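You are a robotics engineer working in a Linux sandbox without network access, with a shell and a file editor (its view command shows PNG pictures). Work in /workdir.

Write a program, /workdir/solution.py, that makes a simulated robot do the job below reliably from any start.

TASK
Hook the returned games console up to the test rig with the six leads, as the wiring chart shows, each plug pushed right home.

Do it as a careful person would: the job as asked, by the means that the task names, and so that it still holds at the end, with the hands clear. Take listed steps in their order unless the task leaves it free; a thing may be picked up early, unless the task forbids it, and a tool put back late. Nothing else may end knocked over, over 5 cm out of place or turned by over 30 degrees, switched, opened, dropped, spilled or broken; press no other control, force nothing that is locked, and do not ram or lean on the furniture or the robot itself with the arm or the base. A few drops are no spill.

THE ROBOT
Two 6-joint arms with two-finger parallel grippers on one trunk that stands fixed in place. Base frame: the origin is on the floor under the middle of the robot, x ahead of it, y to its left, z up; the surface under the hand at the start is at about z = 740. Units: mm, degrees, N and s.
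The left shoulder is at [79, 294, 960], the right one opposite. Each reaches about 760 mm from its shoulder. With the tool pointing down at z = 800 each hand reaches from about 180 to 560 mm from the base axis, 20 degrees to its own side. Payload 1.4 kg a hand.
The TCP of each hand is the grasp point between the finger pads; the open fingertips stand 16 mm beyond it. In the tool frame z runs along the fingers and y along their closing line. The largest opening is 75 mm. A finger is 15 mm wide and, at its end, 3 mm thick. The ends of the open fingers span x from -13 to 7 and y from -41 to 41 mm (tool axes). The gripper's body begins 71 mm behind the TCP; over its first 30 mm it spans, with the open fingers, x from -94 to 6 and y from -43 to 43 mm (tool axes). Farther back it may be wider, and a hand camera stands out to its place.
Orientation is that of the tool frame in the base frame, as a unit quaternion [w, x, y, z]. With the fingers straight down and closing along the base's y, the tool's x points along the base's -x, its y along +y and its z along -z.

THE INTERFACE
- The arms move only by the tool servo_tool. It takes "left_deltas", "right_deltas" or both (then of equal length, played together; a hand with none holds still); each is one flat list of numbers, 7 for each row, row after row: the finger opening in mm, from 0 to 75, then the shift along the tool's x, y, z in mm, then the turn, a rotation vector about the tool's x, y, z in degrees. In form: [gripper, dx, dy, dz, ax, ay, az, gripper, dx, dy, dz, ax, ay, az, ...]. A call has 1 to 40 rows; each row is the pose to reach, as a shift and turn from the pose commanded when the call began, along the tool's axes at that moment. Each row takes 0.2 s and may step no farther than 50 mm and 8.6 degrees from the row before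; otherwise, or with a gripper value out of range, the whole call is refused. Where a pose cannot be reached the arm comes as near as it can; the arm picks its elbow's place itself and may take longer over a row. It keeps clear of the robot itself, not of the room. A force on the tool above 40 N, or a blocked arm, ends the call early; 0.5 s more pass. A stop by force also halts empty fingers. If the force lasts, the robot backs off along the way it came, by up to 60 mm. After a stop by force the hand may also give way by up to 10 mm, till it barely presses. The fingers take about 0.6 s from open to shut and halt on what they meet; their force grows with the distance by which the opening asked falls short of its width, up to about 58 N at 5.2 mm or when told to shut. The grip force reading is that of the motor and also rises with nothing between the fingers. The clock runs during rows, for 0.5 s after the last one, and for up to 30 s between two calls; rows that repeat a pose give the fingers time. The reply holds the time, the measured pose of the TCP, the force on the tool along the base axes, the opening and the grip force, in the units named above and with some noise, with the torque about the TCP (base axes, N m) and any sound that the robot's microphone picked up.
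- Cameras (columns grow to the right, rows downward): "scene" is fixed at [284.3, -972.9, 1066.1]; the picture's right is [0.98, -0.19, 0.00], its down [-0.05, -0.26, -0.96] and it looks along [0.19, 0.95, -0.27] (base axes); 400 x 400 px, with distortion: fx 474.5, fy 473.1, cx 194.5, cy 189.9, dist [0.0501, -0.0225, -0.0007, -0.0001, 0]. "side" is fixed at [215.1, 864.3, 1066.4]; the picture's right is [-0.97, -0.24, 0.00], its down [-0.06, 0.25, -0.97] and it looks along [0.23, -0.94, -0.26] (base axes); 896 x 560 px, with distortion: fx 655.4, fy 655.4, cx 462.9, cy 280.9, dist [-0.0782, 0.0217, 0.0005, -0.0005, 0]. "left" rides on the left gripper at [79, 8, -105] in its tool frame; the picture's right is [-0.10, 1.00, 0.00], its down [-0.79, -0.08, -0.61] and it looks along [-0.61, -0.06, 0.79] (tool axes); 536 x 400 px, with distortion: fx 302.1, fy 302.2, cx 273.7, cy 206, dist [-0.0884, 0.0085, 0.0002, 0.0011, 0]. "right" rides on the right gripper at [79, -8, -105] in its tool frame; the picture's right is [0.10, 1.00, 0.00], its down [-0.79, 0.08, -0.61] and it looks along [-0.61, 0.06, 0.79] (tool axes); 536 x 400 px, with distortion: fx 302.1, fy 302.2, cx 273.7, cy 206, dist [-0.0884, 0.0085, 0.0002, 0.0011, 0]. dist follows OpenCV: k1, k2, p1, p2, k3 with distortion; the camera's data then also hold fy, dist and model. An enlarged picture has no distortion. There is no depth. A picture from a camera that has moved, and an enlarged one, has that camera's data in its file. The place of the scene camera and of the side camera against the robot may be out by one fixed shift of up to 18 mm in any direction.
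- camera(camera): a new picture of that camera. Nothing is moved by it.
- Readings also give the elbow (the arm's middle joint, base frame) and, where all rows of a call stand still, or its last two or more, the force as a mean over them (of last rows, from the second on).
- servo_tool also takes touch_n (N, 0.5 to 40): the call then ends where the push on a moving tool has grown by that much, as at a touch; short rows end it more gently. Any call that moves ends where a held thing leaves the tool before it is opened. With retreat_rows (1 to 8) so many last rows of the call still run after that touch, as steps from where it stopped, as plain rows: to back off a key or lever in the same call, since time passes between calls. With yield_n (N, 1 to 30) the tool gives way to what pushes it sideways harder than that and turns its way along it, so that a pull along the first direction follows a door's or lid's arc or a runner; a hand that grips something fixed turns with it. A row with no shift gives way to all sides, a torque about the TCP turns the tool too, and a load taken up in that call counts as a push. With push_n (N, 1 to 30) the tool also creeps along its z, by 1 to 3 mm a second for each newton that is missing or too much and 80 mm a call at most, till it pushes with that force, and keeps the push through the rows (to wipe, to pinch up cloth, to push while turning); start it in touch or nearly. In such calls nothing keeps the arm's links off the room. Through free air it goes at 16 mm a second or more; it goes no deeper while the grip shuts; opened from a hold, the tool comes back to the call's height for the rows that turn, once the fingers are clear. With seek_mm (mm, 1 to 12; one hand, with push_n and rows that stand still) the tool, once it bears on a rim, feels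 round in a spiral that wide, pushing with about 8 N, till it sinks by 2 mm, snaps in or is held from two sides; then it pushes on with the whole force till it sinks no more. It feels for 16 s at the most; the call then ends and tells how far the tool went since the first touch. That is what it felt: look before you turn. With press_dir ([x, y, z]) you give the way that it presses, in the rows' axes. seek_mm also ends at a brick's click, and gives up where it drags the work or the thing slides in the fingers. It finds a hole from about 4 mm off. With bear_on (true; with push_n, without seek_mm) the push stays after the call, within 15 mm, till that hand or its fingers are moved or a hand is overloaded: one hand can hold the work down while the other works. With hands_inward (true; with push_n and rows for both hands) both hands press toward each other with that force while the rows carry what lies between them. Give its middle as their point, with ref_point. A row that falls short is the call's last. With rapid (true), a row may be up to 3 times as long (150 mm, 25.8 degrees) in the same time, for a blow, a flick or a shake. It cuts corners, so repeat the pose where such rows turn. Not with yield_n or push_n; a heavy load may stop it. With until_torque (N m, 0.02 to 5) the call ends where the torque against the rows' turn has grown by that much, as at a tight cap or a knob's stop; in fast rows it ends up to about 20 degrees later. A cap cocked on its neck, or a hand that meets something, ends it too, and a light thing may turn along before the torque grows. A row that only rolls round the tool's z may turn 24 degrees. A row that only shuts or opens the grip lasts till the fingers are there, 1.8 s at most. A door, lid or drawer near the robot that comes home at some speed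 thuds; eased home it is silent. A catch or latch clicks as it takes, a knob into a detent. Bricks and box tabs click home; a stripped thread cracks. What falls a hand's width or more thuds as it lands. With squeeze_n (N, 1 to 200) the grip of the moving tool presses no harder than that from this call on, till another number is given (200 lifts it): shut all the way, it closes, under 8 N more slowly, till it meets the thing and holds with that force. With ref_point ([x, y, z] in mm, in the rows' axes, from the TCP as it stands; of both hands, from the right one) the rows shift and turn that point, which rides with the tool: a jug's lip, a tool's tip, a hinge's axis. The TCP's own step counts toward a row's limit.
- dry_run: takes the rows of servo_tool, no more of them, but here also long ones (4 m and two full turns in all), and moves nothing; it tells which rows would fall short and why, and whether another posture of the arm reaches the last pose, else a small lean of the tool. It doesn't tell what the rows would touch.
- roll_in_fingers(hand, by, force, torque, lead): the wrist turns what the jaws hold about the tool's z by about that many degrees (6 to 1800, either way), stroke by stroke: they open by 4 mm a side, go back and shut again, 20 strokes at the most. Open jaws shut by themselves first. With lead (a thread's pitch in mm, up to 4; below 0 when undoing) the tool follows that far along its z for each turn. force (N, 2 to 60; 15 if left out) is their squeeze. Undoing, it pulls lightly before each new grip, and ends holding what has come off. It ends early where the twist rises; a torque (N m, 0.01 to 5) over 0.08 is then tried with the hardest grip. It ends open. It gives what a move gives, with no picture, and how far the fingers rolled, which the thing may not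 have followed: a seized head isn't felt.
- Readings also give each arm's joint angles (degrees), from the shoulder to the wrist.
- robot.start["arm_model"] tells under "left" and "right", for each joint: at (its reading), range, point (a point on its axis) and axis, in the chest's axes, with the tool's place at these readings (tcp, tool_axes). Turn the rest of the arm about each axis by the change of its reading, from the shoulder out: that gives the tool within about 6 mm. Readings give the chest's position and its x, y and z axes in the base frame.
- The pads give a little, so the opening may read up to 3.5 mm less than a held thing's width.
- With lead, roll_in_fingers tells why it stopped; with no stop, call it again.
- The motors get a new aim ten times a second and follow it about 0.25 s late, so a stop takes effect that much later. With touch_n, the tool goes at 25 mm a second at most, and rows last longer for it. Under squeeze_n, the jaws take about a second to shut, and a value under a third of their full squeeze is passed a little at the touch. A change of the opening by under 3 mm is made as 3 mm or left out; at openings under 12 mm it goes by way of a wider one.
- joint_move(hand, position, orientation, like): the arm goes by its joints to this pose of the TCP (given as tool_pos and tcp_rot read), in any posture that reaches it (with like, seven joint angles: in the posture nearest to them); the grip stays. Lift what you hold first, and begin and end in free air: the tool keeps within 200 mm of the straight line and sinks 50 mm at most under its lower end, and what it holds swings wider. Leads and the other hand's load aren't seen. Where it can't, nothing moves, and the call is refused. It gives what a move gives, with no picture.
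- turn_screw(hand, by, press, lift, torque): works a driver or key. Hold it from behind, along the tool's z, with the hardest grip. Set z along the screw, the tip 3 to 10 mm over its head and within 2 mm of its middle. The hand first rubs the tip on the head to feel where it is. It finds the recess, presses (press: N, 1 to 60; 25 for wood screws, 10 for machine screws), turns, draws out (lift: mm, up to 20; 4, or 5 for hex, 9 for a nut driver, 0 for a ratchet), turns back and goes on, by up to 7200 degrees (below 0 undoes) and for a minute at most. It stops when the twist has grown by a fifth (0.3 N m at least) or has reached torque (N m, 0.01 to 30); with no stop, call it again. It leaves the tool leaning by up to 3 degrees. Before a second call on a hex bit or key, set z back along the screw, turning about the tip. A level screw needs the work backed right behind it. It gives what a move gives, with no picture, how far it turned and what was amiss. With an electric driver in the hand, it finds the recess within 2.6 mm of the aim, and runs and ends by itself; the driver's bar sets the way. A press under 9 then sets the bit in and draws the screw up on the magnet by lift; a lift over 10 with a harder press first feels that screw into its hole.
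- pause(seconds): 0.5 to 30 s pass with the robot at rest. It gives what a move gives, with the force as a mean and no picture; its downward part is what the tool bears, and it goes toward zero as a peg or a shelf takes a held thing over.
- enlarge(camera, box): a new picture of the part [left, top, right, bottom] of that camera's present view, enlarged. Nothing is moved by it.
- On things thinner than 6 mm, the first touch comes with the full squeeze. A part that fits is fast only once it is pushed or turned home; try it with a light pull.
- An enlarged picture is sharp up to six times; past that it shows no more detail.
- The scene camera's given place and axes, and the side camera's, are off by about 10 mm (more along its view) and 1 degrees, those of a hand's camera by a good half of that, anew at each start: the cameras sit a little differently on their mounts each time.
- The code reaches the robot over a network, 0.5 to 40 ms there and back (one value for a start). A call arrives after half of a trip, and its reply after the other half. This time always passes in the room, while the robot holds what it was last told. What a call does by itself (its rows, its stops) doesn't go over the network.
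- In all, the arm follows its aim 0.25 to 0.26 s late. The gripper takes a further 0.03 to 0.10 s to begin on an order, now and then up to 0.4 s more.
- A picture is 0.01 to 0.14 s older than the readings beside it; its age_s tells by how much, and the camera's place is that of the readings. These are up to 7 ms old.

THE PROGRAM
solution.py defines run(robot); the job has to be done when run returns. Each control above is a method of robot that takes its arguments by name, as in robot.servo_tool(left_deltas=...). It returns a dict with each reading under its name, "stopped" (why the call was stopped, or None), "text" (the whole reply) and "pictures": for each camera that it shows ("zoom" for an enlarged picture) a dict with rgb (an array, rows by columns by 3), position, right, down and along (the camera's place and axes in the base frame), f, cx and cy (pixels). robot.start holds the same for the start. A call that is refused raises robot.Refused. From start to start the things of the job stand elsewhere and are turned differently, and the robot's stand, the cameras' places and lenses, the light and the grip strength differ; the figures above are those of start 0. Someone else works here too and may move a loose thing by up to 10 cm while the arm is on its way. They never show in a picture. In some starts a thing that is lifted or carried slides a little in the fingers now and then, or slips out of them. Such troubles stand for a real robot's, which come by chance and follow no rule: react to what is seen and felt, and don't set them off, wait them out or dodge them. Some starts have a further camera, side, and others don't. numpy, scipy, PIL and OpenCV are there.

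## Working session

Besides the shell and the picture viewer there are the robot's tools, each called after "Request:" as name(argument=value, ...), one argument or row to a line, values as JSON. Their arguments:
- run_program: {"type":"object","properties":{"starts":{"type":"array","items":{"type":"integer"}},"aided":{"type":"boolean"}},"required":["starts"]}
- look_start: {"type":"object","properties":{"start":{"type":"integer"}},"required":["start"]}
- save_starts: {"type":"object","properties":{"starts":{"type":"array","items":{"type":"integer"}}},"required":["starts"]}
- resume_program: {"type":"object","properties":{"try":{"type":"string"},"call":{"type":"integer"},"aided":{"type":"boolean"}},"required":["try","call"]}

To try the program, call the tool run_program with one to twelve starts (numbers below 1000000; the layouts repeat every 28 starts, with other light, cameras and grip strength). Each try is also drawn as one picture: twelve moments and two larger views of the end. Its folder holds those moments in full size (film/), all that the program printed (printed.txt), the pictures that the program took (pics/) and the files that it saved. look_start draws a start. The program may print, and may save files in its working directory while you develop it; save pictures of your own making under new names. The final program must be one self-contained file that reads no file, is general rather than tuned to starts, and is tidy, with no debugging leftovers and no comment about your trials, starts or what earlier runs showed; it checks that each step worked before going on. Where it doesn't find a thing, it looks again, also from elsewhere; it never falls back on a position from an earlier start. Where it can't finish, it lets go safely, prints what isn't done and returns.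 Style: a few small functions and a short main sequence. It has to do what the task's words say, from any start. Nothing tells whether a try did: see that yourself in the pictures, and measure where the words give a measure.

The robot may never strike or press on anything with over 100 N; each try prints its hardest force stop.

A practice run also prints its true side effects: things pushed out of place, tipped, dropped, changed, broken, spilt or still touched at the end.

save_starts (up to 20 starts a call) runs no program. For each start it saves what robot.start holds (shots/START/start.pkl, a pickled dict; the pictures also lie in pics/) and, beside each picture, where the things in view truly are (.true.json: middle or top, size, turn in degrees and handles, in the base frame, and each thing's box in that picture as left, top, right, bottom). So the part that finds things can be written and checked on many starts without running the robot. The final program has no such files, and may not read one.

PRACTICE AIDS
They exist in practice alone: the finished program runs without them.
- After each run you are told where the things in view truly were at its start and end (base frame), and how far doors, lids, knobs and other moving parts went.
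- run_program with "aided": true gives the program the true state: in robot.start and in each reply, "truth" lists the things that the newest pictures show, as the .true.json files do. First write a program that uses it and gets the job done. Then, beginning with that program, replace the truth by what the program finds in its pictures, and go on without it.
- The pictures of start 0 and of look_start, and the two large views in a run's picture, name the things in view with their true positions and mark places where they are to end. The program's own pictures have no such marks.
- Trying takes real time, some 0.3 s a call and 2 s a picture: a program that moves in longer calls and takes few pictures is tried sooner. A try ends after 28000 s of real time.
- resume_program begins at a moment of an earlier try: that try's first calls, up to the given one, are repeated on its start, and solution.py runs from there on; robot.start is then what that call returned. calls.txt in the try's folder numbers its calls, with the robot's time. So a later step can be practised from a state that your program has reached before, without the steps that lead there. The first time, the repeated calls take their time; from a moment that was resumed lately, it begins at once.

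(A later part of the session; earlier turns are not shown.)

```bash
cd /workdir; cat src/d_plug.py src/d_spot.py src/e_hand.py
```

```text
# ---------------------------------------------------------------- plugs

ROUNDING = 1.5  # of a body's edges
RIM = 0.2  # the shaded rim by which a body looks smaller than it is


def corners(low, high):
    return np.array(list(itertools.product(*zip(low, high))), float)


def body_corners(lead, margin=0.0, tip=0.0, boot=0.0):
    length, width, height = lead.body
    high = np.array([tip, width / 2, height / 2]) + margin
    return corners(np.array([-length - boot, -width / 2, -height / 2]) - margin, high)


def silhouette(view, plug, solid, rounding):
    """Points round a box with rounded edges as the view sees it, with their outward normals, in the plug's frame."""
    ring = solid[cv2.convexHull(np.float32(view.pixel(apply(plug, solid))), returnPoints=False).ravel()]
    sides, sight = np.roll(ring, -1, 0) - ring, apply(np.linalg.inv(plug), view.eye) - ring
    outward = unit(np.cross(sides, sight))
    outward *= np.sign((outward * (ring - solid.mean(0))).sum(1))[:, None]
    points, normals = [], []
    for start, side, normal, before, ray in zip(ring, sides, outward, np.roll(outward, 1, 0), sight):
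        shares = np.linspace(0, 1, int(np.clip(np.linalg.norm(np.cross(side, unit(ray))), 2, 14)))
        points += [start] + [start + share * side for share in shares]
        normals += [unit(normal + before)] + [normal] * len(shares)
    return np.array(points) + rounding * np.array(normals), np.array(normals)


def outline(view, lead, plug):
    """The part of the body's silhouette that the cable's boot doesn't hide."""
    points, normals = silhouette(view, plug, body_corners(lead, -ROUNDING), ROUNDING - RIM)
    boot = apply(plug, np.outer(np.arange(1, 16), [-1, 0, 0]) + [-lead.body[0], 0, 0])
    apart = np.linalg.norm(view.pixel(apply(plug, points))[:, None] - view.pixel(boot), axis=2).min(1)
    free = apart > 4 * view.scale(boot[0])
    return points[free], normals[free]


def tip_outline(view, lead, plug):
    """The part of the tip's silhouette that the body doesn't hide."""
    half = np.array([lead.hole[0], lead.hole[-1]]) / 2 - 1.3
    points, normals = silhouette(view, plug, corners((0, *-half), (lead.tip - 0.5, *half)), 0.5)
    body = cv2.convexHull(np.float32(view.pixel(apply(plug, body_corners(lead, 0.5)))))
    free = [cv2.pointPolygonTest(body, pixel.tolist(), False) < 0 for pixel in view.pixel(apply(plug, points))]
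    return points[free], normals[free]


def likeness(rgb, lead, bench):
    """From 0 to 1, how much these colours are like the lead's; bench is the colour of the lit bench."""
    r, g, b = np.moveaxis(np.log((rgb + 6) / (bench + 6)), -1, 0)
    tint = np.maximum(np.maximum(r, g), b) - np.minimum(np.minimum(r, g), b)
    grey = np.clip(2 - tint / 0.2, 0, 1)
    return np.clip({"red": (r - g - 0.5 * abs(g - b)) / 0.5, "green": (g - np.maximum(r, b)) / 0.25,
                    "blue": (np.minimum(b - r, 2 * (b - g))) / 0.5, "yellow": (np.minimum(r, g) - b - 0.1) / 0.6,
                    "black": grey * (-g - 0.45) / 0.45, "white": grey * (g - 0.03) / 0.25}[lead.name], 0, 1)


def edge_strengths(view, lead, bench, pixels, normals, steps):
    """How much like the plug's border the picture is at each of the steps along each normal."""
    spots = pixels[:, None] + steps[:, None] * normals[:, None]
    (inner, seen), (outer, seen_too) = (view.sample(spots + 1.2 * k * normals[:, None]) for k in (-1, 1))
    change = np.linalg.norm((inner - outer) / (inner + outer + 30), axis=-1)
    drop = likeness(inner, lead, bench) - likeness(outer, lead, bench)
    return change, np.tanh(change / 0.08) * (0.6 + drop) * (seen & seen_too)


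def fit_plug(view, lead, prior, spread, tries, bench):
    """The pose of a plug in a view and the share of its outline that is seen there.

    Of the tries, each a step from the prior, those whose outlines lie best on the picture's edges are refined.
    """
    def projected(plug, points, normals):
        pixels = view.pixel(apply(plug, points))
        return pixels, unit(view.pixel(apply(plug, points + 0.1 * normals)) - pixels)

    def support(plug, shape, slack):
        if len(shape[0]) == 0:
            return 0.0, 0.0
        steps = np.linspace(-slack, slack, 5) * scale
        change, strength = edge_strengths(view, lead, bench, *projected(plug, *shape), steps)
        return np.tanh(change / 0.08).max(1).mean(), strength.max(1).mean()

    def score(plug, body, tip, slack):
        strain = np.square(offset(prior, plug) / spread).sum()
        return support(plug, body, slack)[1] + 0.015 * len(tip[0]) ** 0.8 * support(plug, tip, 0.7)[0] - 0.012 * strain

    def refined(plug):
        for reach in (1.6, 1.0, 0.6, 0.5):
            points, normals = outline(view, lead, plug)
            pixels, normals = projected(plug, points, normals)
            steps = np.arange(-1, 1, 0.5 / max(reach * scale, 2.5)) * max(reach * scale, 2.5)
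            change, strength = edge_strengths(view, lead, bench, pixels, normals, steps)
            best = (strength * np.sqrt(change) * (1 - 0.4 * (steps / steps[0]) ** 2)).argmax(1)
            at = np.arange(len(best)), best
            weight = np.maximum(change - 0.6 * change[at][:, None], 0) * (abs(steps - steps[best][:, None]) < 2)
            pixels = pixels + normals * (weight @ steps / (weight.sum(1) + 1e-9))[:, None]
            good = strength[at] > 0.15
            plug, misses = solve_pose(view, plug, prior, np.divide(spread, 3), points[good], pixels[good],
                                      normals[good], max(0.15 * scale, 0.4))
        seen = max(view.sample(pixels[None])[1].sum(), 0.4 * len(pixels))
        share = np.minimum(strength[at][good] / 0.6, 1)[misses < 2].sum() / seen
        return score(plug, outline(view, lead, plug), tip_outline(view, lead, plug), 0.25), plug, share

    scale = view.scale(prior[:3, 3])
    shapes = outline(view, lead, prior), tip_outline(view, lead, prior)
    scores = np.array([score(moved(prior, step), *shapes, 0.7) for step in tries])
    fits = []
    while len(fits) < 5 and scores.max() > -9:
        step = tries[scores.argmax()]
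        fits.append(refined(moved(prior, step)))
        scores[np.linalg.norm((tries - step) * (1, 1, 1, 0, 0.4, 0.3), axis=1) < 3.2] = -9
    return max(fits, key=lambda fit: fit[0])[1:]


def spot_plugs(view, lead):
    """The places on the bench that look like a plug of this lead with its cable behind it, as (score, pose)."""
    def along(us, vs):
        """The likeness on these lines of each try, as an array of tries by us by vs."""
        spots = np.complex64(tries[:, None, None] + ways[:, None, None] * np.add.outer(us, 1j * np.array(vs)) / step)
        flat = spots.reshape(len(tries), -1)
        return cv2.remap(like, flat.real.copy(), flat.imag.copy(), cv2.INTER_LINEAR).reshape(spots.shape)

    step, (length, width, height) = 1.5, lead.body
    xs, ys = grid(np.arange(150, 600, step), view.eye[1] + np.arange(-260, 260, step))
    points = np.stack([xs, ys, np.full_like(xs, BENCH + height / 2)], -1)
    colours, seen = view.sample(view.pixel(points))
    colours[~seen] = np.median(colours[seen], 0)
    like = np.float32(likeness(colours, lead, np.float32(cv2.medianBlur(np.uint8(colours), 41))) * seen)
    blobs = cv2.GaussianBlur(like, (0, 0), 4 / step) - cv2.GaussianBlur(like, (0, 0), 14 / step)
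    found = []
    for row, col in np.argwhere((blobs > 0.15) & (blobs == cv2.dilate(blobs, np.ones((19, 19))))):
        shifts = np.add.outer(np.arange(-10, 11, 2) + length / 2, [-2j, 0, 2j]).ravel()
        ways = np.repeat(np.exp(1j * np.radians(np.arange(0, 360, 5))), len(shifts))
        tries = col + 1j * row + ways * np.resize(shifts, len(ways)) / step
        lengthwise = np.linspace(2 - length, -2, 10)
        body = along(lengthwise, [2 - width / 2, 0, width / 2 - 2]).mean(1).min(1)
        sides = along(lengthwise, [-width / 2 - 8, width / 2 + 8]).mean(1).max(1)
        ahead = along(np.arange(lead.tip + 7, lead.tip + 20, 3), [-3, 0, 3]).max(2).mean(1)
        rear = along(-length - np.arange(8, 32, 3), [-9, -3, -1.5, 0, 1.5, 3, 9])
        shoulders = rear[..., [0, -1]].max(2).mean(1)
        cable = rear[..., 1:-1].max(2).mean(1) - shoulders
        scores = (body - np.max([sides, ahead, shoulders], 0)) * (0.5 + 0.5 * np.clip(2 * cable, 0, 1)) + 0.1 * cable
        k = scores.argmax()
        plug = pose(points[0, 0] + step * np.array([tries[k].real, tries[k].imag, 0]), (0, 0, np.angle(ways[k], True)))
        if scores[k] > 0.25 and view.sample(view.pixel(apply(plug, body_corners(lead, 1, 6, 10)))[None])[1].all():
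            found.append((scores[k], plug))
    return sorted(found, key=lambda spot: -spot[0])

# ---------------------------------------------------------------- arms

JOINTS = [0, 1, 3, 4, 5, 6]
FRICTION = np.array([0.26, 0.95, 0.55, 0.35, 0.4, 0.33])  # how far each joint trails its aim
RUN_UP = np.array([1.3, 3, 2.6, 1.8, 1.6, 1.5])  # how far each joint has to turn till it trails steadily
STIFFNESS = np.array([80, 80, 80, 10, 10, 10])  # N m to the radian
FINGER = ((16, -7, 2.6), (0, -17, 5.2), (-16, -29, 9.2), (-52, -57, 23), (-71, -94, 25))  # z, front x, thickness
FINGER_BACK = 6.5
FINGERTIP = 16.5  # how far below the TCP the leaning fingers end
TILT = 25  # the fingers' forward lean on a plug, which keeps them off the boxes


def tool_at(point, yaw=0.0, tilt=0.0):
    return pose(point, (0, 0, yaw)) @ pose(turn=(0, 180 - tilt, 0))


def finger_pieces(opening, margin):
    """The corners of convex pieces that make up the fingers, in the tool's frame."""
    for side, ends in itertools.product((-1, 1), zip(FINGER, FINGER[1:])):
        yield np.array([(x, side * (opening / 2 + y), z + margin) for z, front, thick in ends
                        for x in (front - margin, FINGER_BACK + margin) for y in (-margin, thick + margin)])


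class Hand:
    """One arm with its gripper and camera.  Its poses are those that the motors read."""

    def __init__(self, robot, side):
        self.robot, self.side, self.sign = robot, side, 1 if side == "left" else -1
        self.model = {key: np.array(value, float) for key, value in robot.start["arm_model"][side].items()}
        self.chest = np.round(robot.start["chest position"])
        self.snaps, self.grip, self.lag, self.drive = 0, 75, np.zeros(6), np.zeros(6)
        self.read(robot.start)
        self.aim, self.aim_known = self.tool, False
        self.lens = View(robot.start["pictures"][side])
        self.told_mount = self.mount = None
        self.bench, self.faces = None, {}

    def call(self, control, **arguments):
        try:
            return getattr(self.robot, control)(**arguments)
        except self.robot.Refused as refusal:
            raise Setback(str(refusal)) from refusal

    def read(self, reply):
        w, x, y, z = reply[self.side + "_tcp_rot"]
        self.tool = pose(reply[self.side + "_tool_pos"], np.degrees(Rotation.from_quat([x, y, z, w]).as_rotvec()))
        self.force = np.array(reply[self.side + "_wrist_force"])  # DEV
        self.opening = reply[self.side + "_width"]
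        self.joints = np.array(reply[self.side + "_joint angles"])[JOINTS]
        self.snaps += "snap" in str(reply.get("heard"))
        self.stopped = reply.get("stopped") or "out of reach" in reply.get("text", "")
        self.reply = reply  # DEV
        if reply.get('heard'): say('  HEARD', reply['heard'])  # DEV

    def forward(self, joints):
        """The tool's pose at these joint angles, and how it shifts and turns for a degree of each."""
        T, axes, pivots = pose(self.chest), [], []
        for k, angle in zip(JOINTS, joints):
            axis, pivot = unit(self.model["axis"][k]), self.model["point"][k]
            axes.append(T[:3, :3] @ axis)
            pivots.append(apply(T, pivot))
            T = T @ pose(pivot, axis * (angle - self.model["at"][k])) @ pose(-pivot)
        T = T @ pose(self.model["tcp"], np.degrees(Rotation.from_matrix(self.model["tool_axes"].T).as_rotvec()))
        return T, np.c_[np.radians(np.cross(axes, T[:3, 3] - pivots)), axes].T

    def inverse(self, tool):
        joints = self.joints.copy()
        for _ in range(30):
            T, J = self.forward(joints)
            step = np.linalg.lstsq(J, (offset(T, tool).reshape(2, 3) @ T[:3, :3].T).ravel(), rcond=None)[0]
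            joints += step * min(1, 20 / (abs(step).max() + 1e-9))
            if abs(step).max() < 1e-3:
                break
        return joints

    def jump(self, tool):
        """Go by the joints, in free air."""
        x, y, z, w = Rotation.from_matrix(tool[:3, :3]).as_quat().tolist()
        self.read(self.call("joint_move", hand=self.side, position=tool[:3, 3].tolist(), orientation=[w, x, y, z]))
        self.aim, self.aim_known = tool, not self.stopped

    def send(self, *aims, speed=150, grip=None, wait=0, may_stop=False):
        """Lead the arm's aim through these poses."""
        self.grip = self.grip if grip is None else grip
        path = [self.aim]
        for aim in aims:
            start, step = path[-1], offset(path[-1], aim)
            rows = int(max(np.linalg.norm(step[:3]) / (0.2 * speed), np.linalg.norm(step[3:]) / max(8, speed / 30))) + 1
            path += [moved(start, step * (k + 1) / rows) for k in range(rows)]
        path = path[1:] + path[-1:] * wait
        for first in range(0, len(path), 40):
            part = path[first:first + 40]
            rows = [float(value) for aim in part for value in (self.grip, *offset(self.aim, aim))]
            self.read(self.call("servo_tool", **{self.side + "_deltas": rows}, rapid=speed > 250))
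            self.aim = part[-1]
            if self.stopped:
                say('  STOP', self.reply['stopped'], [l for l in self.reply['text'].split('\n') if 'out of reach' in l])  # DEV
                self.aim, self.aim_known = self.tool, False
                check(may_stop, "the arm was stopped")
                return

    def rise(self):
        """Go up into free air, and there make sure of the aim."""
        if self.aim[2, 3] < 830:
            self.send(pose((0, 0, 850 - self.aim[2, 3])) @ self.aim, may_stop=True)
        if not self.aim_known:
            with suppress(Setback):
                self.jump(pose((0, 0, np.clip(870 - self.tool[2, 3], -10, 15))) @ self.tool)

    def can_reach(self, tool):
        joints, (low, high) = self.inverse(tool), self.model["range"][JOINTS].T
        there = abs(offset(self.forward(joints)[0], tool)).max() < 1
        return there and joints[2] < high[2] - 15 and (joints > low + 3).all() and (joints < high - 3).all()

    def line_up(self, tool, run, within, tries):
        """Come to rest at a pose after a run, so that each joint's friction is taken up for going on that way."""
        goal, lag = self.inverse(tool), self.lag - self.drive
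        run_up = goal - self.inverse(pose(np.negative(run)) @ tool)
        drive, run_up = np.sign(run_up) * FRICTION, np.sign(run_up) * np.maximum(abs(run_up), RUN_UP)
        self.lag, self.drive = lag + drive, drive
        for _ in range(tries):
            self.send(*(self.forward(goal + self.lag - share * run_up)[0] for share in (1, 1, *np.linspace(1, 0, 9))))
            error, miss = goal - self.inverse(self.tool), self.tool[:3, 3] - tool[:3, 3]
            self.lag += np.clip(error, -1.5, 1.5) * np.clip(abs(error) / 0.3, 0.5, 1)
            say('   line', miss, self.lag - self.drive)  # DEV
            if np.linalg.norm(np.cross(miss, unit(run))) < within and np.linalg.norm(miss) < 3 * within:
                break
        if np.linalg.norm(miss) > 14:
            self.lag = lag + drive
            raise Setback("the hand is held back")

    def aim_for(self, tool, push=(0, 0, 0), point=(0, 0, 0)):
        """The aim that brings the lined-up tool to a pose, and makes a point of it push there with a force."""
        joints = self.inverse(tool)
        wrench = np.r_[push, np.cross(tool[:3, :3] @ point, push) * np.radians(1)]
        torque = np.degrees(self.forward(joints)[1].T @ wrench) / 1000
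        return self.forward(joints + self.lag + np.degrees(torque / STIFFNESS))[0]

    def relax(self):
        """Stop pushing on what the tool holds or touches."""
        self.send(self.forward(self.inverse(self.tool) + self.lag - self.drive)[0], speed=240, may_stop=True)

    def view(self, picture):
        """A picture of this hand's camera, with the fingers masked."""
        view = View(picture)
        if self.mount is None:
            self.told_mount = self.mount = np.linalg.solve(self.tool, view.camera)
        view.tool = view.camera @ np.linalg.inv(self.told_mount)
        view.camera = view.tool @ self.mount
        for piece in (*finger_pieces(self.opening, 0.3), corners((-94, -62, -85), (9, 62, -58))):
            view.hide(apply(view.tool, piece))
        return view

    def look(self, at=None, span=0):
        """The camera's whole view, or an enlarged one that reaches span mm to each side of a point."""
        if at is None:
            return self.view(self.call("camera", camera=self.side)["pictures"][self.side])
        self.lens.camera, size = self.tool @ self.mount, np.array(self.lens.rgb.shape[1::-1])
        half = size / 2 * np.clip(2 * span * self.lens.scale(at) / size[0], 1 / 6, 0.98)
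        middle = np.clip(self.lens.pixel(at), half, size - half)
        box = np.round(np.r_[middle - half, middle + half]).astype(int).tolist()
        return self.view(self.call("enlarge", camera=self.side, box=box)["pictures"]["zoom"])

    def find_fingertips(self, views):
        """Learn where the camera sits against the open fingers, from views in which only they stay the same."""
        slopes, angles = grid(np.arange(-0.42, 0.42, 0.001), np.radians(np.arange(24, 40, 0.05)))
        rays = np.stack([-np.sin(angles), slopes, np.cos(angles)], -1)
        image = np.max([v.sample(v.pixel(v.eye + 99 * rays @ v.tool[:3, :3].T))[0].mean(2) for v in views], 0)
        dark = image < (np.median(image) + np.percentile(image, 2)) / 2
        tips = []
        for columns in (slopes[0] < 0, slopes[0] >= 0):
            _, parts = cv2.connectedComponents(np.uint8(dark & columns))
            finger = parts == np.bincount(parts[-1][parts[-1] > 0]).argmax()
            row = np.argmax(finger.sum(1) > 6) + 20
            tips.append((angles[row, 0], slopes[row][finger[row]].mean()))
        (angle, slope), (skew, spread) = np.mean(tips, 0), np.subtract(tips[1], tips[0])
        sight = np.array([-np.sin(angle), slope, np.cos(angle)])
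        self.mount = pose(turn=-np.degrees(skew / spread) * sight) @ self.mount
        self.mount[:3, 3] = (FINGER_BACK, 0, 11.3) - sight * (self.opening + 2.9) / spread
        say('camera roll', -np.degrees(skew / spread), self.mount[:3, 3] - self.told_mount[:3, 3])  # DEV
        self.bench = np.median(views[1].rgb[:150].reshape(-1, 3), 0)
```

```bash
cd /workdir; cat src/f_find.py src/g_pick.py
```

```text
# ---------------------------------------------------------------- finding things

def park(hand):
    hand.rise()
    hand.send(tool_at((330, hand.sign * 480, 900)), speed=240, grip=75, may_stop=True)


def look_from(hand, point, tilt):
    """A view with the open hand at a point, leaning forward by the tilt or as much more as the arm needs."""
    hand.rise()
    for tool in (tool_at(point, 0, tilt + more) for more in range(0, 30, 4)):
        if hand.can_reach(tool):
            hand.send(tool, speed=240, grip=75, may_stop=True)
            break
    return hand.look()


def get_ready(hand):
    """Learn how the camera sits against the fingers."""
    hand.jump(tool_at((380, hand.sign * 350, 880), 0, -5))
    hand.find_fingertips([look_from(hand, (380, hand.sign * y, 880), -5) for y in (330, 200, 70)])


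def squared(view, seen):
    """Where the hand would have to go to reach the origin of a frame that is seen turned, though it stands square."""
    return view.tool[:3, 3] + (seen[:3, 3] - view.tool[:3, 3]) @ seen[:3, :3]


def search_socket(view, socket, guess):
    """The best fit of a socket near the guess or beside it, and the number of marks that agree with it."""
    best = guess, 0
    for y, x in ((0, 0), *itertools.product((-35, 35, -70, 70, -105, 105, -140, 140), (0,)), (0, -45), (0, 45)):
        fit = fit_socket(view, socket, guess @ pose((x, y, 0)), (20, 40, 12, 4, 4, 5), 24)
        best = max(best, fit, key=lambda fit: fit[1])
        if best[1] >= 20:
            break
    return best


def find_face(hand, name, guess):
    """The place of the middle of the rig's or the console's face, as this hand finds it."""
    socket = sorted((socket for socket in SOCKETS if socket.face == name), key=lambda s: -hand.sign * s.y)[1]
    guess = guess + (0, socket.y, 0)
    for x, y in ((-115, -40), (-125, -130), (-125, 60), (-160, -80), (-95, 10)):
        view = look_from(hand, (guess[0] + x, guess[1] + hand.sign * y, 847), 20)
        seen, count = search_socket(view, socket, pose(guess))
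        say(name, 'face', offset(np.eye(4), seen), count)  # DEV
        if count >= 15:
            return squared(view, seen) - (0, socket.y, 0)
    raise Setback(f"the {name}'s sockets aren't to be seen")


def room_before_boxes(hand, points):
    """How far each of these points lies in front of the boxes."""
    console, rig = hand.faces["console"], hand.faces["rig"]
    limit = np.where(abs(points[..., 1] - rig[1]) < 475, rig[0], 999)
    return np.where(abs(points[..., 1] - console[1]) < 160, console[0], limit) - points[..., 0]


def survey(hand, shift=0):
    """Views of the bench on this hand's side."""
    spots = ((310, 80, -10), (310, 265, -10), (310, 450, -10), (420, 450, 4), (420, 265, 4), (420, 80, 4))
    return [look_from(hand, (x + shift, hand.sign * y - 40 + 2 * shift, 915), tilt) for x, y, tilt in spots]


def may_be_loose(hand, lead, plug, ports):
    """Whether a plug that is seen there would be neither on a box nor in one of the ports."""
    middle = apply(plug, (-lead.body[0] / 2, 0, 0))
    plugged = abs(heading(plug)) < 35 and any(np.linalg.norm((middle - port)[:2]) < 55 for port in ports)
    return room_before_boxes(hand, middle) > -12 and not plugged


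def loose_plugs(hand, views, lead, ports=()):
    """The likely places of the lead's loose plugs, the likeliest first."""
    found = []
    for score, plug in sorted((spot for view in views for spot in spot_plugs(view, lead)), key=lambda s: -s[0]):
        same = [spot for spot in found if np.linalg.norm(spot[1][:3, 3] - plug[:3, 3]) < 50]
        if same:
            same[0][0] += 0.3 * score * (same[0][1][:3, 0] @ plug[:3, 0] > 0.8)
        elif may_be_loose(hand, lead, plug, ports):
            found.append([score, plug])
    found.sort(key=lambda spot: -spot[0])
    say(lead.name, [(round(float(s), 2), *np.r_[p[:2, 3], heading(p)].astype(int).tolist()) for s, p in found[:4]])  # DEV
    return [plug for _, plug in found]


# ---------------------------------------------------------------- picking up

def steps(xs=(0,), ys=(0,), zs=(0,), pitches=(0,), yaws=(0,)):
    return np.array(list(itertools.product(xs, ys, zs, (0,), pitches, yaws)), float)


def level(plug):
    return pose(plug[:3, 3], (0, 0, heading(plug)))


def hold_on(lead, back=-4, opening=0, lean=0, yaw=0, tilt=TILT):
    """The tool's pose in a plug's frame, with the fingertips as low as its underside, so far back from its rear."""
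    rise = FINGERTIP + opening / 4 * abs(np.sin(np.radians(lean)))
    under = pose((-lead.body[0] - back, 0, -lead.body[2] / 2), (0, 0, yaw))
    return under @ pose(turn=(lean, 0, 0)) @ tool_at((0, 0, rise), 0, tilt)


def plan_hold(hand, lead, plug, back, opening, leans, yaws):
    """The most upright hold on a lying plug within the arm's reach, and the room that it leaves to the boxes."""
    fingers = np.vstack([np.linspace(piece[:4], piece[4:], 8).reshape(-1, 3) for piece in finger_pieces(opening, 0)])
    options = []
    for lean, yaw, tilt in itertools.product(leans, yaws, (TILT, TILT + 10)):
        hold = hold_on(lead, back, opening, lean, yaw, tilt)
        points = apply(level(plug) @ hold, fingers)
        room = room_before_boxes(hand, points[points[:, 2] < plug[2, 3] + 55]).min()
        options.append((abs(lean) + min(abs(yaw), 20) + tilt + 3 * max(0, 4 - room), hold, room))
        hold_info[id(hold)] = lean, yaw, tilt  # DEV
    for _, hold, room in sorted(options, key=lambda option: option[0]):
        if all(hand.can_reach(pose((0, 0, z)) @ level(plug) @ hold) for z in (0, 90)):
            say('  hold', hold_info[id(hold)], room)  # DEV
            return hold, room
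    return None, -np.inf
hold_info = {}  # DEV


def plan_grip(hand, lead, plug):
    return plan_hold(hand, lead, plug, -4, lead.body[1] + 16, (0, -6, 6, -12, 12), (0, -12, 12))


def plan_pinch(hand, lead, plug, back=12):
    return plan_hold(hand, lead, plug, back, 18, (0, -9, 9, -18, 18), (0, -15, 15, 180))


def see_lying(hand, lead, plug, span, reach, turn):
    """A closer look at a plug that lies within reach and turn of this pose."""
    view, shifts = hand.look(apply(plug, (-lead.body[0] / 2, 0, 0)), span), np.arange(-reach, reach + 1, 2)
    seen, share = fit_plug(view, lead, plug, (reach, reach, 0.7 * reach, turn, turn, 1.7 * turn),
                           steps(shifts, shifts, yaws=(-4, 0, 4) if turn > 3 else (0,)), hand.bench)
    say('  plug', seen[:3, 3], heading(seen), offset(plug, seen), share)  # DEV
    check(share > 0.5, "no plug is seen there")
    return seen


def hover(hand, lead, plug):
    """Go over a plug that lies about there and find it again from close by."""
    hold = plan_grip(hand, lead, plug)[0]
    hold = plan_pinch(hand, lead, plug)[0] if hold is None else hold
    check(hold is not None, "the plug is out of reach")
    back = max(0, 45 - room_before_boxes(hand, plug[:3, 3]))
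    hand.rise()
    hand.send(pose((-back, 0, 90)) @ plug @ hold @ pose((15, 0, 0)), speed=240, grip=75)
    near = [spot for _, spot in spot_plugs(hand.look(), lead) if np.linalg.norm(spot[:3, 3] - plug[:3, 3]) < 45]
    plug = see_lying(hand, lead, (near + [plug])[0], 60, 6 if near else 12, 3.5)
    hand.grip = lead.body[1] + 30
    hand.line_up(pose((0, 0, 58)) @ level(plug) @ hold, (6, 0, -35), 1.5, 1)
    return see_lying(hand, lead, plug, 50, 8, 2)


def close_on(hand, lead, plug, hold, opening):
    """Lower the fingers to the bench at a hold on the plug and shut them.  Gives the plug's pose in the tool's frame."""
    hand.grip = opening
    hand.line_up(pose((0, 0, 18)) @ level(plug) @ hold, (6, 0, -35), 1.5, 3)
    plug = see_lying(hand, lead, plug, 36, 6, 1.5)
    for depth in (5, 9, 13):
        goal = pose((0, 0, -depth)) @ level(plug) @ hold
        hand.send(hand.aim_for(goal), speed=30)
        say('  down', offset(level(plug), hand.tool)[:3] - hold[:3, 3])  # DEV
        if hand.tool[2, 3] > goal[2, 3] + 2.5:
            break
    check(hand.tool[2, 3] - goal[2, 3] - depth < 5, "something is under the fingers", Crowded)
    held = np.linalg.solve(hand.tool, plug)
    hand.send(hand.aim, grip=0, wait=3)
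    say('  width', hand.opening - lead.body[1])  # DEV
    return held


def grips(hand, lead):
    return -3 < hand.opening - lead.body[1] < 1


def pick_up(hand, lead, plug):
    """Take the plug that lies there by its sides.  Gives its pose in the tool's frame."""
    hold, room = plan_grip(hand, lead, plug)
    check(room > -2, "there is no room for the fingers", Crowded)
    held = close_on(hand, lead, plug, hold, lead.body[1] + 16)
    check(grips(hand, lead), "the plug isn't squarely between the fingers", Crowded)
    hand.send(pose((0, 0, 75)) @ hand.aim, speed=100)
    middle, way = apply(held, (-lead.body[0] / 2, 0, 0)) * (1, 0, 1), unit(held[:3, 0] * (1, 0, 1))
    return pose(middle + way * lead.body[0] / 2, (0, np.degrees(np.arctan2(-way[2], way[0])), 0))


def pull_clear(hand, lead, plug, back):
    """Draw a plug toward the middle of the bench by its cable, turning it where it points a way the hand can't."""
    plug = hover(hand, lead, plug)
    hold = plan_pinch(hand, lead, plug, back)[0]
    check(hold is not None, "the plug is out of reach")
    turn = np.clip(-heading(plug), -45, 45) if plan_grip(hand, lead, plug)[0] is None else 0
    close_on(hand, lead, plug, hold, 18)
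    goal = pose((-32 if plug[0, 3] > 310 else 32, 0, 4)) @ hand.aim
    goal[:3, :3] = pose(turn=(0, 0, turn))[:3, :3] @ goal[:3, :3]
    hand.send(pose((0, 0, 16)) @ hand.aim, pose((0, 0, 12)) @ goal, goal, speed=60)
    let_go(hand, 10)


def see_held(hand, lead, held, spread, tries):
    """The held plug's pose in the tool's frame, near the supposed one."""
    check(grips(hand, lead), "the plug has slipped")
    view = hand.look(apply(hand.tool @ held, (-10, 0, 0)), 30)
    plug, share = fit_plug(view, lead, view.tool @ held, spread, tries, hand.bench)
    say('  held', offset(view.tool @ held, plug), share, 'w', hand.opening - lead.body[1])  # DEV
    return np.linalg.solve(view.tool, plug) if share > 0.4 else held


def let_go(hand, wider=10):
    """Open the fingers a little and draw them up and away."""
    if hand.grip == 0:
        hand.send(hand.aim, grip=hand.opening + wider, wait=2, may_stop=True)
    if hand.aim[2, 3] < 820:
        hand.send(pose((-6, 0, 30)) @ hand.aim, pose((-20, 0, 850 - hand.aim[2, 3])) @ hand.aim, speed=100, may_stop=True)


def put_back(hand, place):
    """Lay the held plug where the tool took it up."""
    off_boxes = pose((-max(0, 80 - room_before_boxes(hand, hand.tool[:3, 3])), 0, 0)) @ hand.aim
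    over = pose((min(0, off_boxes[0, 3] - place[0, 3]), 0, 75)) @ place
    hand.send(off_boxes, pose((0, 0, over[2, 3] - off_boxes[2, 3])) @ off_boxes, over, pose((0, 0, -70)) @ over, speed=120)
```

```bash
cd /workdir; cat src/h_dock.py src/z_main.py; cat harness.py
```

```text
# ---------------------------------------------------------------- plugging in

FAR, NEAR, STEADY = (24, (12, 12, 8, 1.5, 1.5, 3)), (8, (4, 4, 4, 0.7, 0.7, 0.7)), (4, (1.5, 1.5, 1.5, 0.3, 0.3, 0.3))
PRESSED = {"console": (16, (8, 3, 2, 0.4, 0.6, 2)), "rig": (12, (4, 3, 2, 0.4, 0.6, 0.6))}


class Dock:
    """A socket and the hand that serves it.  Places are those of the held plug's tip in the socket's frame.

    The motors read the tool's turn wrongly by some degrees.  The face's seen turn tells by how much, so turns are
    reckoned from it, while shifts go along the base's axes, to which the boxes stand square.
    """

    def __init__(self, hand, socket):
        self.hand, self.socket, self.lead = hand, socket, socket.lead
        self.turn, self.held, self.home = np.eye(4), None, False

    @property
    def origin(self):
        return self.hand.faces[self.socket.face] + (0, self.socket.y, 0)

    def tip(self):
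        return self.held @ pose((self.lead.tip, 0, 0))

    def tool_for(self, place, angles=(0, 0, 0)):
        square = pose(place, angles) @ np.linalg.inv(self.tip())
        tool = self.turn @ square
        tool[:3, 3] = self.origin + square[:3, 3]
        return tool

    def where(self):
        square = self.turn.T @ self.hand.tool
        square[:3, 3] = self.hand.tool[:3, 3] - self.origin
        return (square @ self.tip())[:3, 3]

    def frame(self, view):
        """Where the socket appears in a view."""
        return pose(view.tool[:3, 3]) @ self.turn @ pose(self.origin - view.tool[:3, 3])

    def see(self, reach, spread, least=4, view=None):
        """Look at the face again.  Tells whether enough of its marks were seen."""
        if view is None:
            view = self.hand.look()
            view.hide(apply(view.tool @ self.held, body_corners(self.lead, 0.5)))
        seen, count = fit_socket(view, self.socket, self.frame(view), spread, reach)
        say('  face', offset(self.frame(view), seen), count)  # DEV
        if count >= least:
            self.turn[:3, :3] = seen[:3, :3]
            self.hand.faces[self.socket.face] = squared(view, seen) - (0, self.socket.y, 0)
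        return count >= least

    def line_up(self, place, within, tries):
        self.hand.line_up(self.tool_for(place), (18, 0, 0), within, tries)

    def aim(self, place, force=0.0, angles=(0, 0, 0)):
        return self.hand.aim_for(self.tool_for(place, angles), (force, 0, 0), self.tip()[:3, 3])

    def see_held(self):
        """Find how the plug has turned between the pads."""
        self.held = see_held(self.hand, self.lead, self.held, (0.8, 0.2, 3.5, 4, 4.5, 0.3),
                             steps(zs=range(-6, 7), pitches=(-4, 0, 4)))


def inspect(dock):
    """Find the socket with the open hand.  Gives the depth to which a plug's tip is in it, or None if it's empty."""
    hand, lead = dock.hand, dock.lead
    for x, y in ((-65, 0), (-85, -30), (-85, 30)):
        if dock.see(24, (15, 15, 12, 4, 4, 5), 9, look_from(hand, dock.origin + (x, y, 68), TILT)):
            break
        hand.faces[dock.socket.face] = find_face(hand, dock.socket.face, hand.faces[dock.socket.face])
    else:
        raise Setback("the socket isn't to be seen")
    view = hand.look(dock.origin - (12, 0, 0), 55)
    dock.see(*STEADY, view=view)
    plug, share = fit_plug(view, lead, dock.frame(view), (8, 0.7, 0.7, 2, 3, 3),
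                           steps(np.arange(2 - lead.tip, 2), (-1, 0, 1), (-1, 0, 1)), hand.bench)
    hole = match_mark(view, dock.frame(view), dock.socket, marks(dock.socket)[0], 2, 0.3)  # DEV
    say('  INSPECT', dock.socket.label, dock.home, offset(dock.frame(view), plug), share, 'hole', hole and round(float(hole[2]), 2))  # DEV
    return lead.tip + offset(dock.frame(view), plug)[0] if share > 0.55 else None


def approach(dock):
    """Bring the lifted plug before its socket, turning it only when well off the boxes."""
    hand, ahead = dock.hand, dock.tool_for((-60, 0, 50))
    hand.send(pose((min(0, ahead[0, 3] - hand.aim[0, 3]), 0, 0)) @ hand.aim, ahead)
    dock.line_up((-35, 0, 28), 3, 1)
    dock.held = see_held(hand, dock.lead, dock.held, (5, 0.2, 1.5, 8, 2, 0.3),
                         steps(range(-9, 10), pitches=(-6, -3, 0, 3, 6)))
    check(dock.see(*FAR, least=6), "the socket isn't to be seen")
    dock.line_up((-16, 0, 16), 2, 2)
    dock.see(*NEAR)


def come_to(dock, place, within):
    """Line the tip up at a place as the camera sees it."""
    for _ in range(4):
        dock.line_up(place, within, 4)
        dock.see(*STEADY)
        say('  at', dock.where(), truth_near(dock))  # DEV
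        if np.linalg.norm((dock.where() - place)[1:]) < 1.3 * within:
            break


def feel_face(dock):
    """Touch the face over the socket, to learn how far the tip stands out."""
    come_to(dock, (-10, 0, 6), 1)
    dock.hand.send(dock.aim((2, 0, 6)), dock.aim((3.5, 0, 6), 3), speed=15, wait=1)
    dock.see(*NEAR)
    say('  TOUCH', dock.lead.name, dock.where(), truth_near(dock))  # DEV
    dock.held = dock.held @ pose((-dock.where()[0], 0, 0))
    dock.see_held()


def is_in(dock):
    return dock.where()[0] > 1.6 and np.linalg.norm(dock.where()[1:]) < 3


def enter(dock, y, z):
    """Set the tip to the hole with this offset and press lightly."""
    dock.hand.send(dock.aim((-12, *dock.where()[1:])), speed=120)
    come_to(dock, (-6, y, z), 0.5)
    stroke = [dock.aim((x, y, z)) for x in np.linspace(-6, 0.5, 5)]
    dock.hand.send(*stroke[1:], *(dock.aim((0.5 + force / 5, y, z), force) for force in range(1, 11)), wait=1)
    dock.see(*PRESSED[dock.socket.face])
    dock.see_held()
    say('  PECK', (y, z), dock.where(), truth_near(dock))  # DEV


def shove(dock, force, rock):
    """Push for a second while rocking the plug about its tip."""
    place = dock.where() + (3, 0, 0)
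    aims = [dock.aim(place, max(5, share * force), swing * rock)
            for share, swing in ((0.55, 1), (1, 1), (1, 0.3), (1, -0.6), (1, -1), (0.55, -0.5), (0, 0))]
    dock.hand.send(*aims, speed=740, may_stop=True)


def push_home(dock):
    """Push ever harder till the plug snaps in, or has come out of the hole."""
    hand, snaps = dock.hand, dock.hand.snaps
    for force in (15, 21, 27, 33, 39):
        for rock in (2 + force / 25) * np.eye(3):
            if hand.snaps == snaps:
                shove(dock, force, rock)
                if hand.stopped:
                    dock.see(*PRESSED[dock.socket.face])
                say('  shove', force, rock.argmax(), dock.where(), hand.snaps > snaps, truth_near(dock))  # DEV
                if not is_in(dock):
                    break
        dock.see(*PRESSED[dock.socket.face])
        say('  PUSH', force, dock.where(), hand.snaps > snaps, truth_near(dock))  # DEV
        if hand.snaps > snaps or not is_in(dock):
            break
        dock.see_held()


def plug_in(dock):
    """Bring the held plug to its socket and push it home."""
    hand, snaps, pushes = dock.hand, dock.hand.snaps, 0
    approach(dock)
    feel_face(dock)
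    for y, z in ((0, 0), (0, 0), (0, -1.2), (0, 1.2), (1.2, 0), (-1.2, 0), (0, -2.4), (0, 2.4)):
        enter(dock, y, z)
        if hand.snaps == snaps and is_in(dock):
            push_home(dock)
            pushes += 1
        dock.home = hand.snaps > snaps
        if dock.home or pushes == 2 or is_in(dock) and dock.where()[0] > 4.5:
            break
    check(dock.home or is_in(dock) and dock.where()[0] > 4.5, "the plug doesn't go in")


def push_again(dock, depth):
    """Grip a plug that stands part way in its socket afresh, and push it home."""
    hand, lead, snaps = dock.hand, dock.lead, dock.hand.snaps
    dock.held = np.linalg.inv(hold_on(lead))
    hand.grip = lead.body[1] + 16
    dock.line_up((depth - 10, 0, 35), 2, 2)
    dock.see(*NEAR)
    come_to(dock, (depth, 0, 0), 0.8)
    hand.send(hand.aim, grip=0, wait=3)
    check(grips(hand, lead), "the plug isn't squarely between the fingers")
    push_home(dock)
    dock.home = hand.snaps > snaps or dock.where()[0] > lead.tip - 1


def truth_near(dock):  # DEV
    found = plugs_true(dock.hand.robot.last, dock.lead.name)  # DEV
    return [np.r_[c, (y + 180) % 360 - 180, t or 0] for c, y, t in found if np.linalg.norm(c - dock.hand.tool[:3, 3]) < 60]  # DEV


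# ---------------------------------------------------------------- the job

def pair_up(docks, plugs):
    """The plugs to try, each with its dock.  Of a lead's two ends, the one that stretches the cable more is first."""
    outward = docks[0].hand.sign
    pairs = [(docks[-1] if plug[1, 0] * outward > 0 else docks[0], plug) for plug in plugs]
    if len(docks) == 2 and len(plugs) > 1:
        ends = sorted(plugs[:2], key=lambda plug: plug[1, 3] * outward)
        spans = [np.linalg.norm(dock.origin - (60, 0, 0) - other[:3, 3]) for dock, other in zip(docks, ends[::-1])]
        pairs[:2] = [(docks[k], ends[k]) for k in np.argsort(spans)[::-1]]
    return pairs


def find_job(docks, ports, attempt):
    """Go over a loose plug for one of these empty docks.  Gives the dock and the plug."""
    hand, lead = docks[0].hand, docks[0].lead
    for dock, plug in pair_up(docks, loose_plugs(hand, survey(hand, (0, 20, -20)[attempt % 3]), lead, ports)[:4]):
        with suppress(Setback):
            say('==', lead.name, dock.socket.label, plug[:2, 3], heading(plug))  # DEV
            return dock, hover(hand, lead, plug)
    raise Setback("no loose plug is to be seen")


def fill(dock, plug, attempt):
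    """Take the plug that lies under the hand to its socket; where that fails, leave it ready for another try."""
    hand, lead = dock.hand, dock.lead
    try:
        dock.held = pick_up(hand, lead, plug)
    except Crowded as trouble:
        say('CROWDED', trouble)  # DEV
        let_go(hand)
        return pull_clear(hand, lead, plug, (12, 22, 32)[attempt % 3])
    place = pose((0, 0, -75)) @ hand.aim
    try:
        plug_in(dock)
    except Setback:
        hand.relax()
        if hand.opening > 3:
            put_back(hand, place)
        raise
    hand.relax()


def tend(docks, attempt):
    """Look at a lead's two sockets and do the next thing that they need.  Tells whether both plugs were home."""
    depths = [inspect(dock) for dock in docks]
    for dock, depth in zip(docks, depths):
        dock.home = dock.home and depth is not None and depth > dock.lead.tip - 3
        if depth is not None and not dock.home:
            say('== again', dock.socket.label, depth)  # DEV
            push_again(dock, inspect(dock) or depth)
            dock.hand.relax()
            return False
    if empty := [dock for dock in docks if not dock.home]:
        fill(*find_job(empty, [dock.origin for dock in docks if dock.home], attempt), attempt)
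    return not empty


def connect(docks, attempts):
    """Work on a lead till both of its plugs are seen home.  Tells whether they already were."""
    hand = docks[0].hand
    for attempt in attempts:
        try:
            if tend(docks, attempt):
                return attempt == attempts[0]
        except Setback as trouble:
            say('FAILED', docks[0].lead.name, trouble)  # DEV
        let_go(hand)
    return False


def look_round(hands):
    """Find the boxes with each hand.  Gives the leads, those first that lie nearest to the boxes."""
    guess, nearness = np.array([535, -60, BENCH + SOCKET_HEIGHT]), {}
    for hand in hands.values():
        get_ready(hand)
        guess = hand.faces["rig"] = find_face(hand, "rig", guess)
        hand.faces["console"] = find_face(hand, "console", guess - (10, 0, 0))
        views = survey(hand)
        for lead in (lead for lead in LEADS if lead.hand == hand.side):
            nearness[lead] = max((plug[0, 3] for plug in loose_plugs(hand, views, lead)[:2]), default=0)
        park(hand)
    return sorted(LEADS, key=lambda lead: -nearness[lead])


def run(robot):
    hands = {side: Hand(robot, side) for side in ("left", "right")}
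    docks = [Dock(hands[socket.lead.hand], socket) for socket in SOCKETS]
    with suppress(Setback):
        leads = look_round(hands)
        for first in range(0, 15, 5):
            untouched = []
            for lead in leads:
                untouched.append(connect([dock for dock in docks if dock.lead is lead], range(first, first + 5)))
                park(hands[lead.hand])
            say('seated', sum(dock.home for dock in docks))  # DEV
            if all(untouched):
                break
    for dock in docks:
        if not dock.home:
            print(f"Not done: the {dock.lead.name} plug isn't home in {dock.socket.label}.")


# ================================================================ dev harness
import pickle, copy, traceback, time as _time
np.set_printoptions(precision=1, suppress=True, linewidth=200)
def _pack(r):
    r = dict(r); r['pictures'] = {k: dict(p, rgb=cv2.imencode('.png', p['rgb'], [cv2.IMWRITE_PNG_COMPRESSION, 1])[1].tobytes()) for k, p in r.get('pictures', {}).items()}
    return r
def _unpack(r):
    r = dict(r); r['pictures'] = {k: dict(p, rgb=cv2.imdecode(np.frombuffer(p['rgb'], np.uint8), 1)) for k, p in r.get('pictures', {}).items()}
    return r
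def load_rec(path):
    out = []
    with open(path + '/rec.pkl', 'rb') as f:
        while True:
            try: out.append(pickle.load(f))
            except EOFError: return out
class EndOfRecord(BaseException): pass
class FakeRefused(Exception): pass
class Proxy:
    def __init__(self, robot, replay=None, save=True):
        self.r = robot; self.n = 0; self.i = 0; self.old = []; self.truth = {}; self.t = 0
        self.Refused = robot.Refused if robot else FakeRefused
        self.f = open('rec.pkl', 'wb') if save else None
        if replay:
            rec = load_rec(replay[0]); self.old = [e for e in rec[1:] if e[0] <= replay[1]]; first = rec[0]; self.start = _unpack(first[3])
        else:
            self.start = robot.start; first = (0, 'start', {}, _pack(robot.start))
        self.put(first)
    def put(self, e):
        if self.f: pickle.dump(e, self.f); self.f.flush()
    def __getattr__(self, name):
        def call(**kw):
            if self.i < len(self.old):
                e = self.old[self.i]; self.i += 1; self.n = e[0]
                assert e[1] == name, ('replay differs', e[0], e[1], name)
                self.put(e)
                if isinstance(e[3], str): raise self.Refused(e[3])
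                r = _unpack(e[3])
            else:
                if self.r is None: raise EndOfRecord()
                self.n += 1
                try: r = getattr(self.r, name)(**kw)
                except self.Refused as x:
                    self.put((self.n, name, kw, str(x))); print('REFUSED', name, x); raise
                self.put((self.n, name, kw, _pack(r)))
            self.last = r; self.t = r.get('time', self.t)
            return r
        return call
    @property
    def live(self): return self.i >= len(self.old)
_main = run
PX = None
def say(*a):
    print('[%d %.0fs]' % (PX.n, PX.t), *[round(float(x), 2) if isinstance(x, (float, np.floating)) else x for x in a])
def plugs_true(reply, name):
    t = reply.get('truth'); t = t['things'] if isinstance(t, dict) else t or []
    return [(np.array(x['centre']), x.get('yaw', 0) + 90, x.get('tilt')) for x in t if x['name'] == name + ' plug']
def run(robot):
    global PX
    PX = Proxy(robot, globals().get('REPLAY'))
    try: _main(PX)
    except SystemExit: pass
    except Exception: print(traceback.format_exc())
_say = say
_LOG = []
def say(*a):
    line = '[%d %.0fs] ' % (PX.n, PX.t) + ' '.join(str(round(float(x), 2)) if isinstance(x, (float, np.floating)) else str(x) for x in a)
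    line = ' '.join(line.replace('array(', '').replace('np.float64', '').split()).replace('[ ', '[')
    _LOG.append(line)
    if PX.f:
        with open('log.txt', 'a') as f: f.write(line + '\n')
    if not PX.f and globals().get('LOUD') or 'seated' in line: print(line)
```

```bash
cd /workdir; cat t30.py; cat t29.py; cat sm.py; cat lg.sh; cat rp.py; ls runs | tail -20; ls tmp | head -50
```

```text
from t18 import *
from mont import mont
S={s.label:s for s in SOCKETS}
def view(d):
    v=View.__new__(View); v.__dict__.update(d); v.rgb=v.rgb.astype(np.float32); return v
def one(d):
    s=S[d['socket']]; lead=s.lead; V=d['views']; turn=np.eye(4); turn[:3,:3]=d['first'][:3,:3]; origin=d['origin']
    def frame(v): return pose(v.tool[:3,3])@turn@pose(origin-v.tool[:3,3])
    v=view(V[0]); seen,n=fit_socket(v,s,frame(v),(12,12,8,2,2,3),24); e=offset(frame(v),seen)
    if n>=5: turn[:3,:3]=seen[:3,:3]; origin=squared(v,seen)
    zoom=len(V)==2
    if zoom:
        v=view(V[1]); seen,m=fit_socket(v,s,frame(v),*STEADY[::-1])
        if m>=4: turn[:3,:3]=seen[:3,:3]; origin=squared(v,seen)
    hole=match_mark(v,frame(v),s,marks(s)[0],4,.3)
    P,q=fit_plug(v,lead,frame(v),(8,1.2,1,2,.8,2),steps(np.arange(2-lead.tip,2),range(-2,3),range(-2,3)),d['bench'])
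    return n,e,zoom,hole[2] if hole else 0,offset(frame(v),P),q
if __name__=='__main__':
    cv2.setNumThreads(1); D=sum((pickle.load(open(f,'rb')) for f in sorted(glob.glob('tmp/insp_*.pkl'))),[]); R=Pool(2).map(one,D)
    E=[r for r in R if r[3]>.85]; F=[r for r in R if r[3]<=.85]
    print('empty',len(E),'counts',sorted(int(r[0]) for r in E)[:10],'share',sorted(round(float(r[5]),2) for r in E)[-5:],'hole',sorted(round(float(r[3]),2) for r in E)[:5])
    print('full',len(F),'counts',sorted(int(r[0]) for r in F)[:20],'gap',np.percentile([r[4][0] for r in F],[0,2,10,50,90,100]))
    for d,r in zip(D,R):
        if r[3]<=.85 and (r[5]<.75 or r[4][0]<-3 or r[0]<7 or r[3]>0): print(d['run'][9:],d['n'],d['socket'],d['home'],r[0],r[1],r[2],round(float(r[3]),2),r[4][:3],round(float(r[5]),2))
from rp import *
g=replay('024_start0',upto=0,path='runs/024_start0/solution.py')
px=g['PX']; tool_at,pose=g['tool_at'],g['pose']; h=g['Hand'](px,'left'); h.joints=h.inverse(tool_at((380,250,860),0,10)); R=g['RUN_UP']
for run in ((6,0,-35),(15,0,-35),(24,0,-30)):
    out=[]
    for x,y,a in ((500,-60,-90),(500,60,-90),(500,330,90),(500,330,-90),(500,450,90),(380,0,-90),(300,400,90),(500,200,0)):
        T=tool_at((x,y,775),a,25); q=h.inverse(T); d=q-h.inverse(pose(np.negative(run))@T); d=np.sign(d)*np.maximum(abs(d),R)
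        out.append((h.forward(q-d)[0][:3,3]-T[:3,3]).round().astype(int).tolist())
    print(run,out)
for y in (-40,-60,-80,-100):
    print(y,[(t,h.inverse(tool_at((522,y,783),0,t))[[2,3,4]].round().astype(int).tolist()) for t in (25,30,35,40)])
"""sm.py run [starts]: one line per job"""
import sys,re,glob
run=int(sys.argv[1]); dirs=[f'runs/{run:03d}_start{s}' for s in sys.argv[2:]] or sorted(glob.glob(f'runs/{run:03d}_start*'),key=lambda d:int(d.split('start')[1]))
for d in dirs:
    out=[];last=None
    for l in open(d+'/log.txt'):
        m=re.match(r'\[(\d+) \d+s\] (.*)',l); n,t=m.groups()
        if t.startswith('=='): w=t.split('[')[0].split()[1:]; out.append(f'|{n} '+(w[0][:3]+'.' if w[0]!='again' else 'AGAIN.')+''.join(w[1:])); 
        elif t.startswith('PECK'): out.append('p')
        elif t.startswith('PUSH'): out.append(t.split()[1]+('!' if 'True' in t else ''))
        elif t.startswith('CROWDED'): out.append('CROWD:'+t[8:22])
        elif t.startswith('FAILED'):
            k='F:'+' '.join(t.split()[1:])[:26]
            if out and out[-1].rstrip('+').endswith(k): out[-1]+='+'
            else: out.append(f'({n}){k}')
        elif t.startswith('seated'): out.append('<'+t+'>')
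    print(d[5:],' '.join(out)[:1500],'\n')
# lg.sh run start pattern
grep -E "$3" runs/$(printf %03d $1)_start$2/log.txt | sed -E 's/ [0-9]+s\]/]/; s/\[\[/T[/; s/\]\)\]/]/; s/, +/ /g; s/\.([] ])/\1/g; s/stopped in //; s/; the commanded.*//; s/ False//' | cut -c1-${4:-110}
"""offline replay: python3 rp.py run_dir [upto]; executes solution.py on the record with hooks drawing into IMS"""
import sys, os, numpy as np
def replay(run_dir, upto=10**9, hook=None, path='solution.py', **over):
    g={'__name__':'sol'}; exec(compile(open(path).read(),path,'exec'),g)
    px=g['Proxy'](None,('/workdir/runs/'+run_dir,upto),save=False); g['PX']=px; g.update(over)
    if hook: hook(g)
    try: g['_main'](px)
    except g['EndOfRecord']: pass
    return g
018_start7
018_start8
018_start9
019_start0
019_start8
020_start0
020_start8
021_start0
021_start8
022_start0
022_start2
022_start8
022_start9
023_start0
024_start0
024_start11
024_start2
024_start9
025_start11
025_start9
a.png
b.png
ba.pkl
ba2.pkl
ds4.out
ds_019_start0.pkl
ds_019_start8.pkl
ds_020_start0.pkl
ds_020_start8.pkl
faces.pkl
fits_024_start11.pkl
held_022_start0.pkl
held_022_start2.pkl
held_022_start8.pkl
held_022_start9.pkl
insp_024_start0.pkl
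insp_024_start11.pkl
insp_024_start2.pkl
insp_024_start9.pkl
mos.pkl
old22.py
roll.pkl
see_022_start0.pkl
see_022_start2.pkl
see_022_start8.pkl
see_022_start9.pkl
wide_022_start8.pkl
wide_022_start9.pkl
wide_024_start0.pkl
wide_024_start11.pkl
wide_024_start2.pkl
wide_024_start9.pkl
x.py
```

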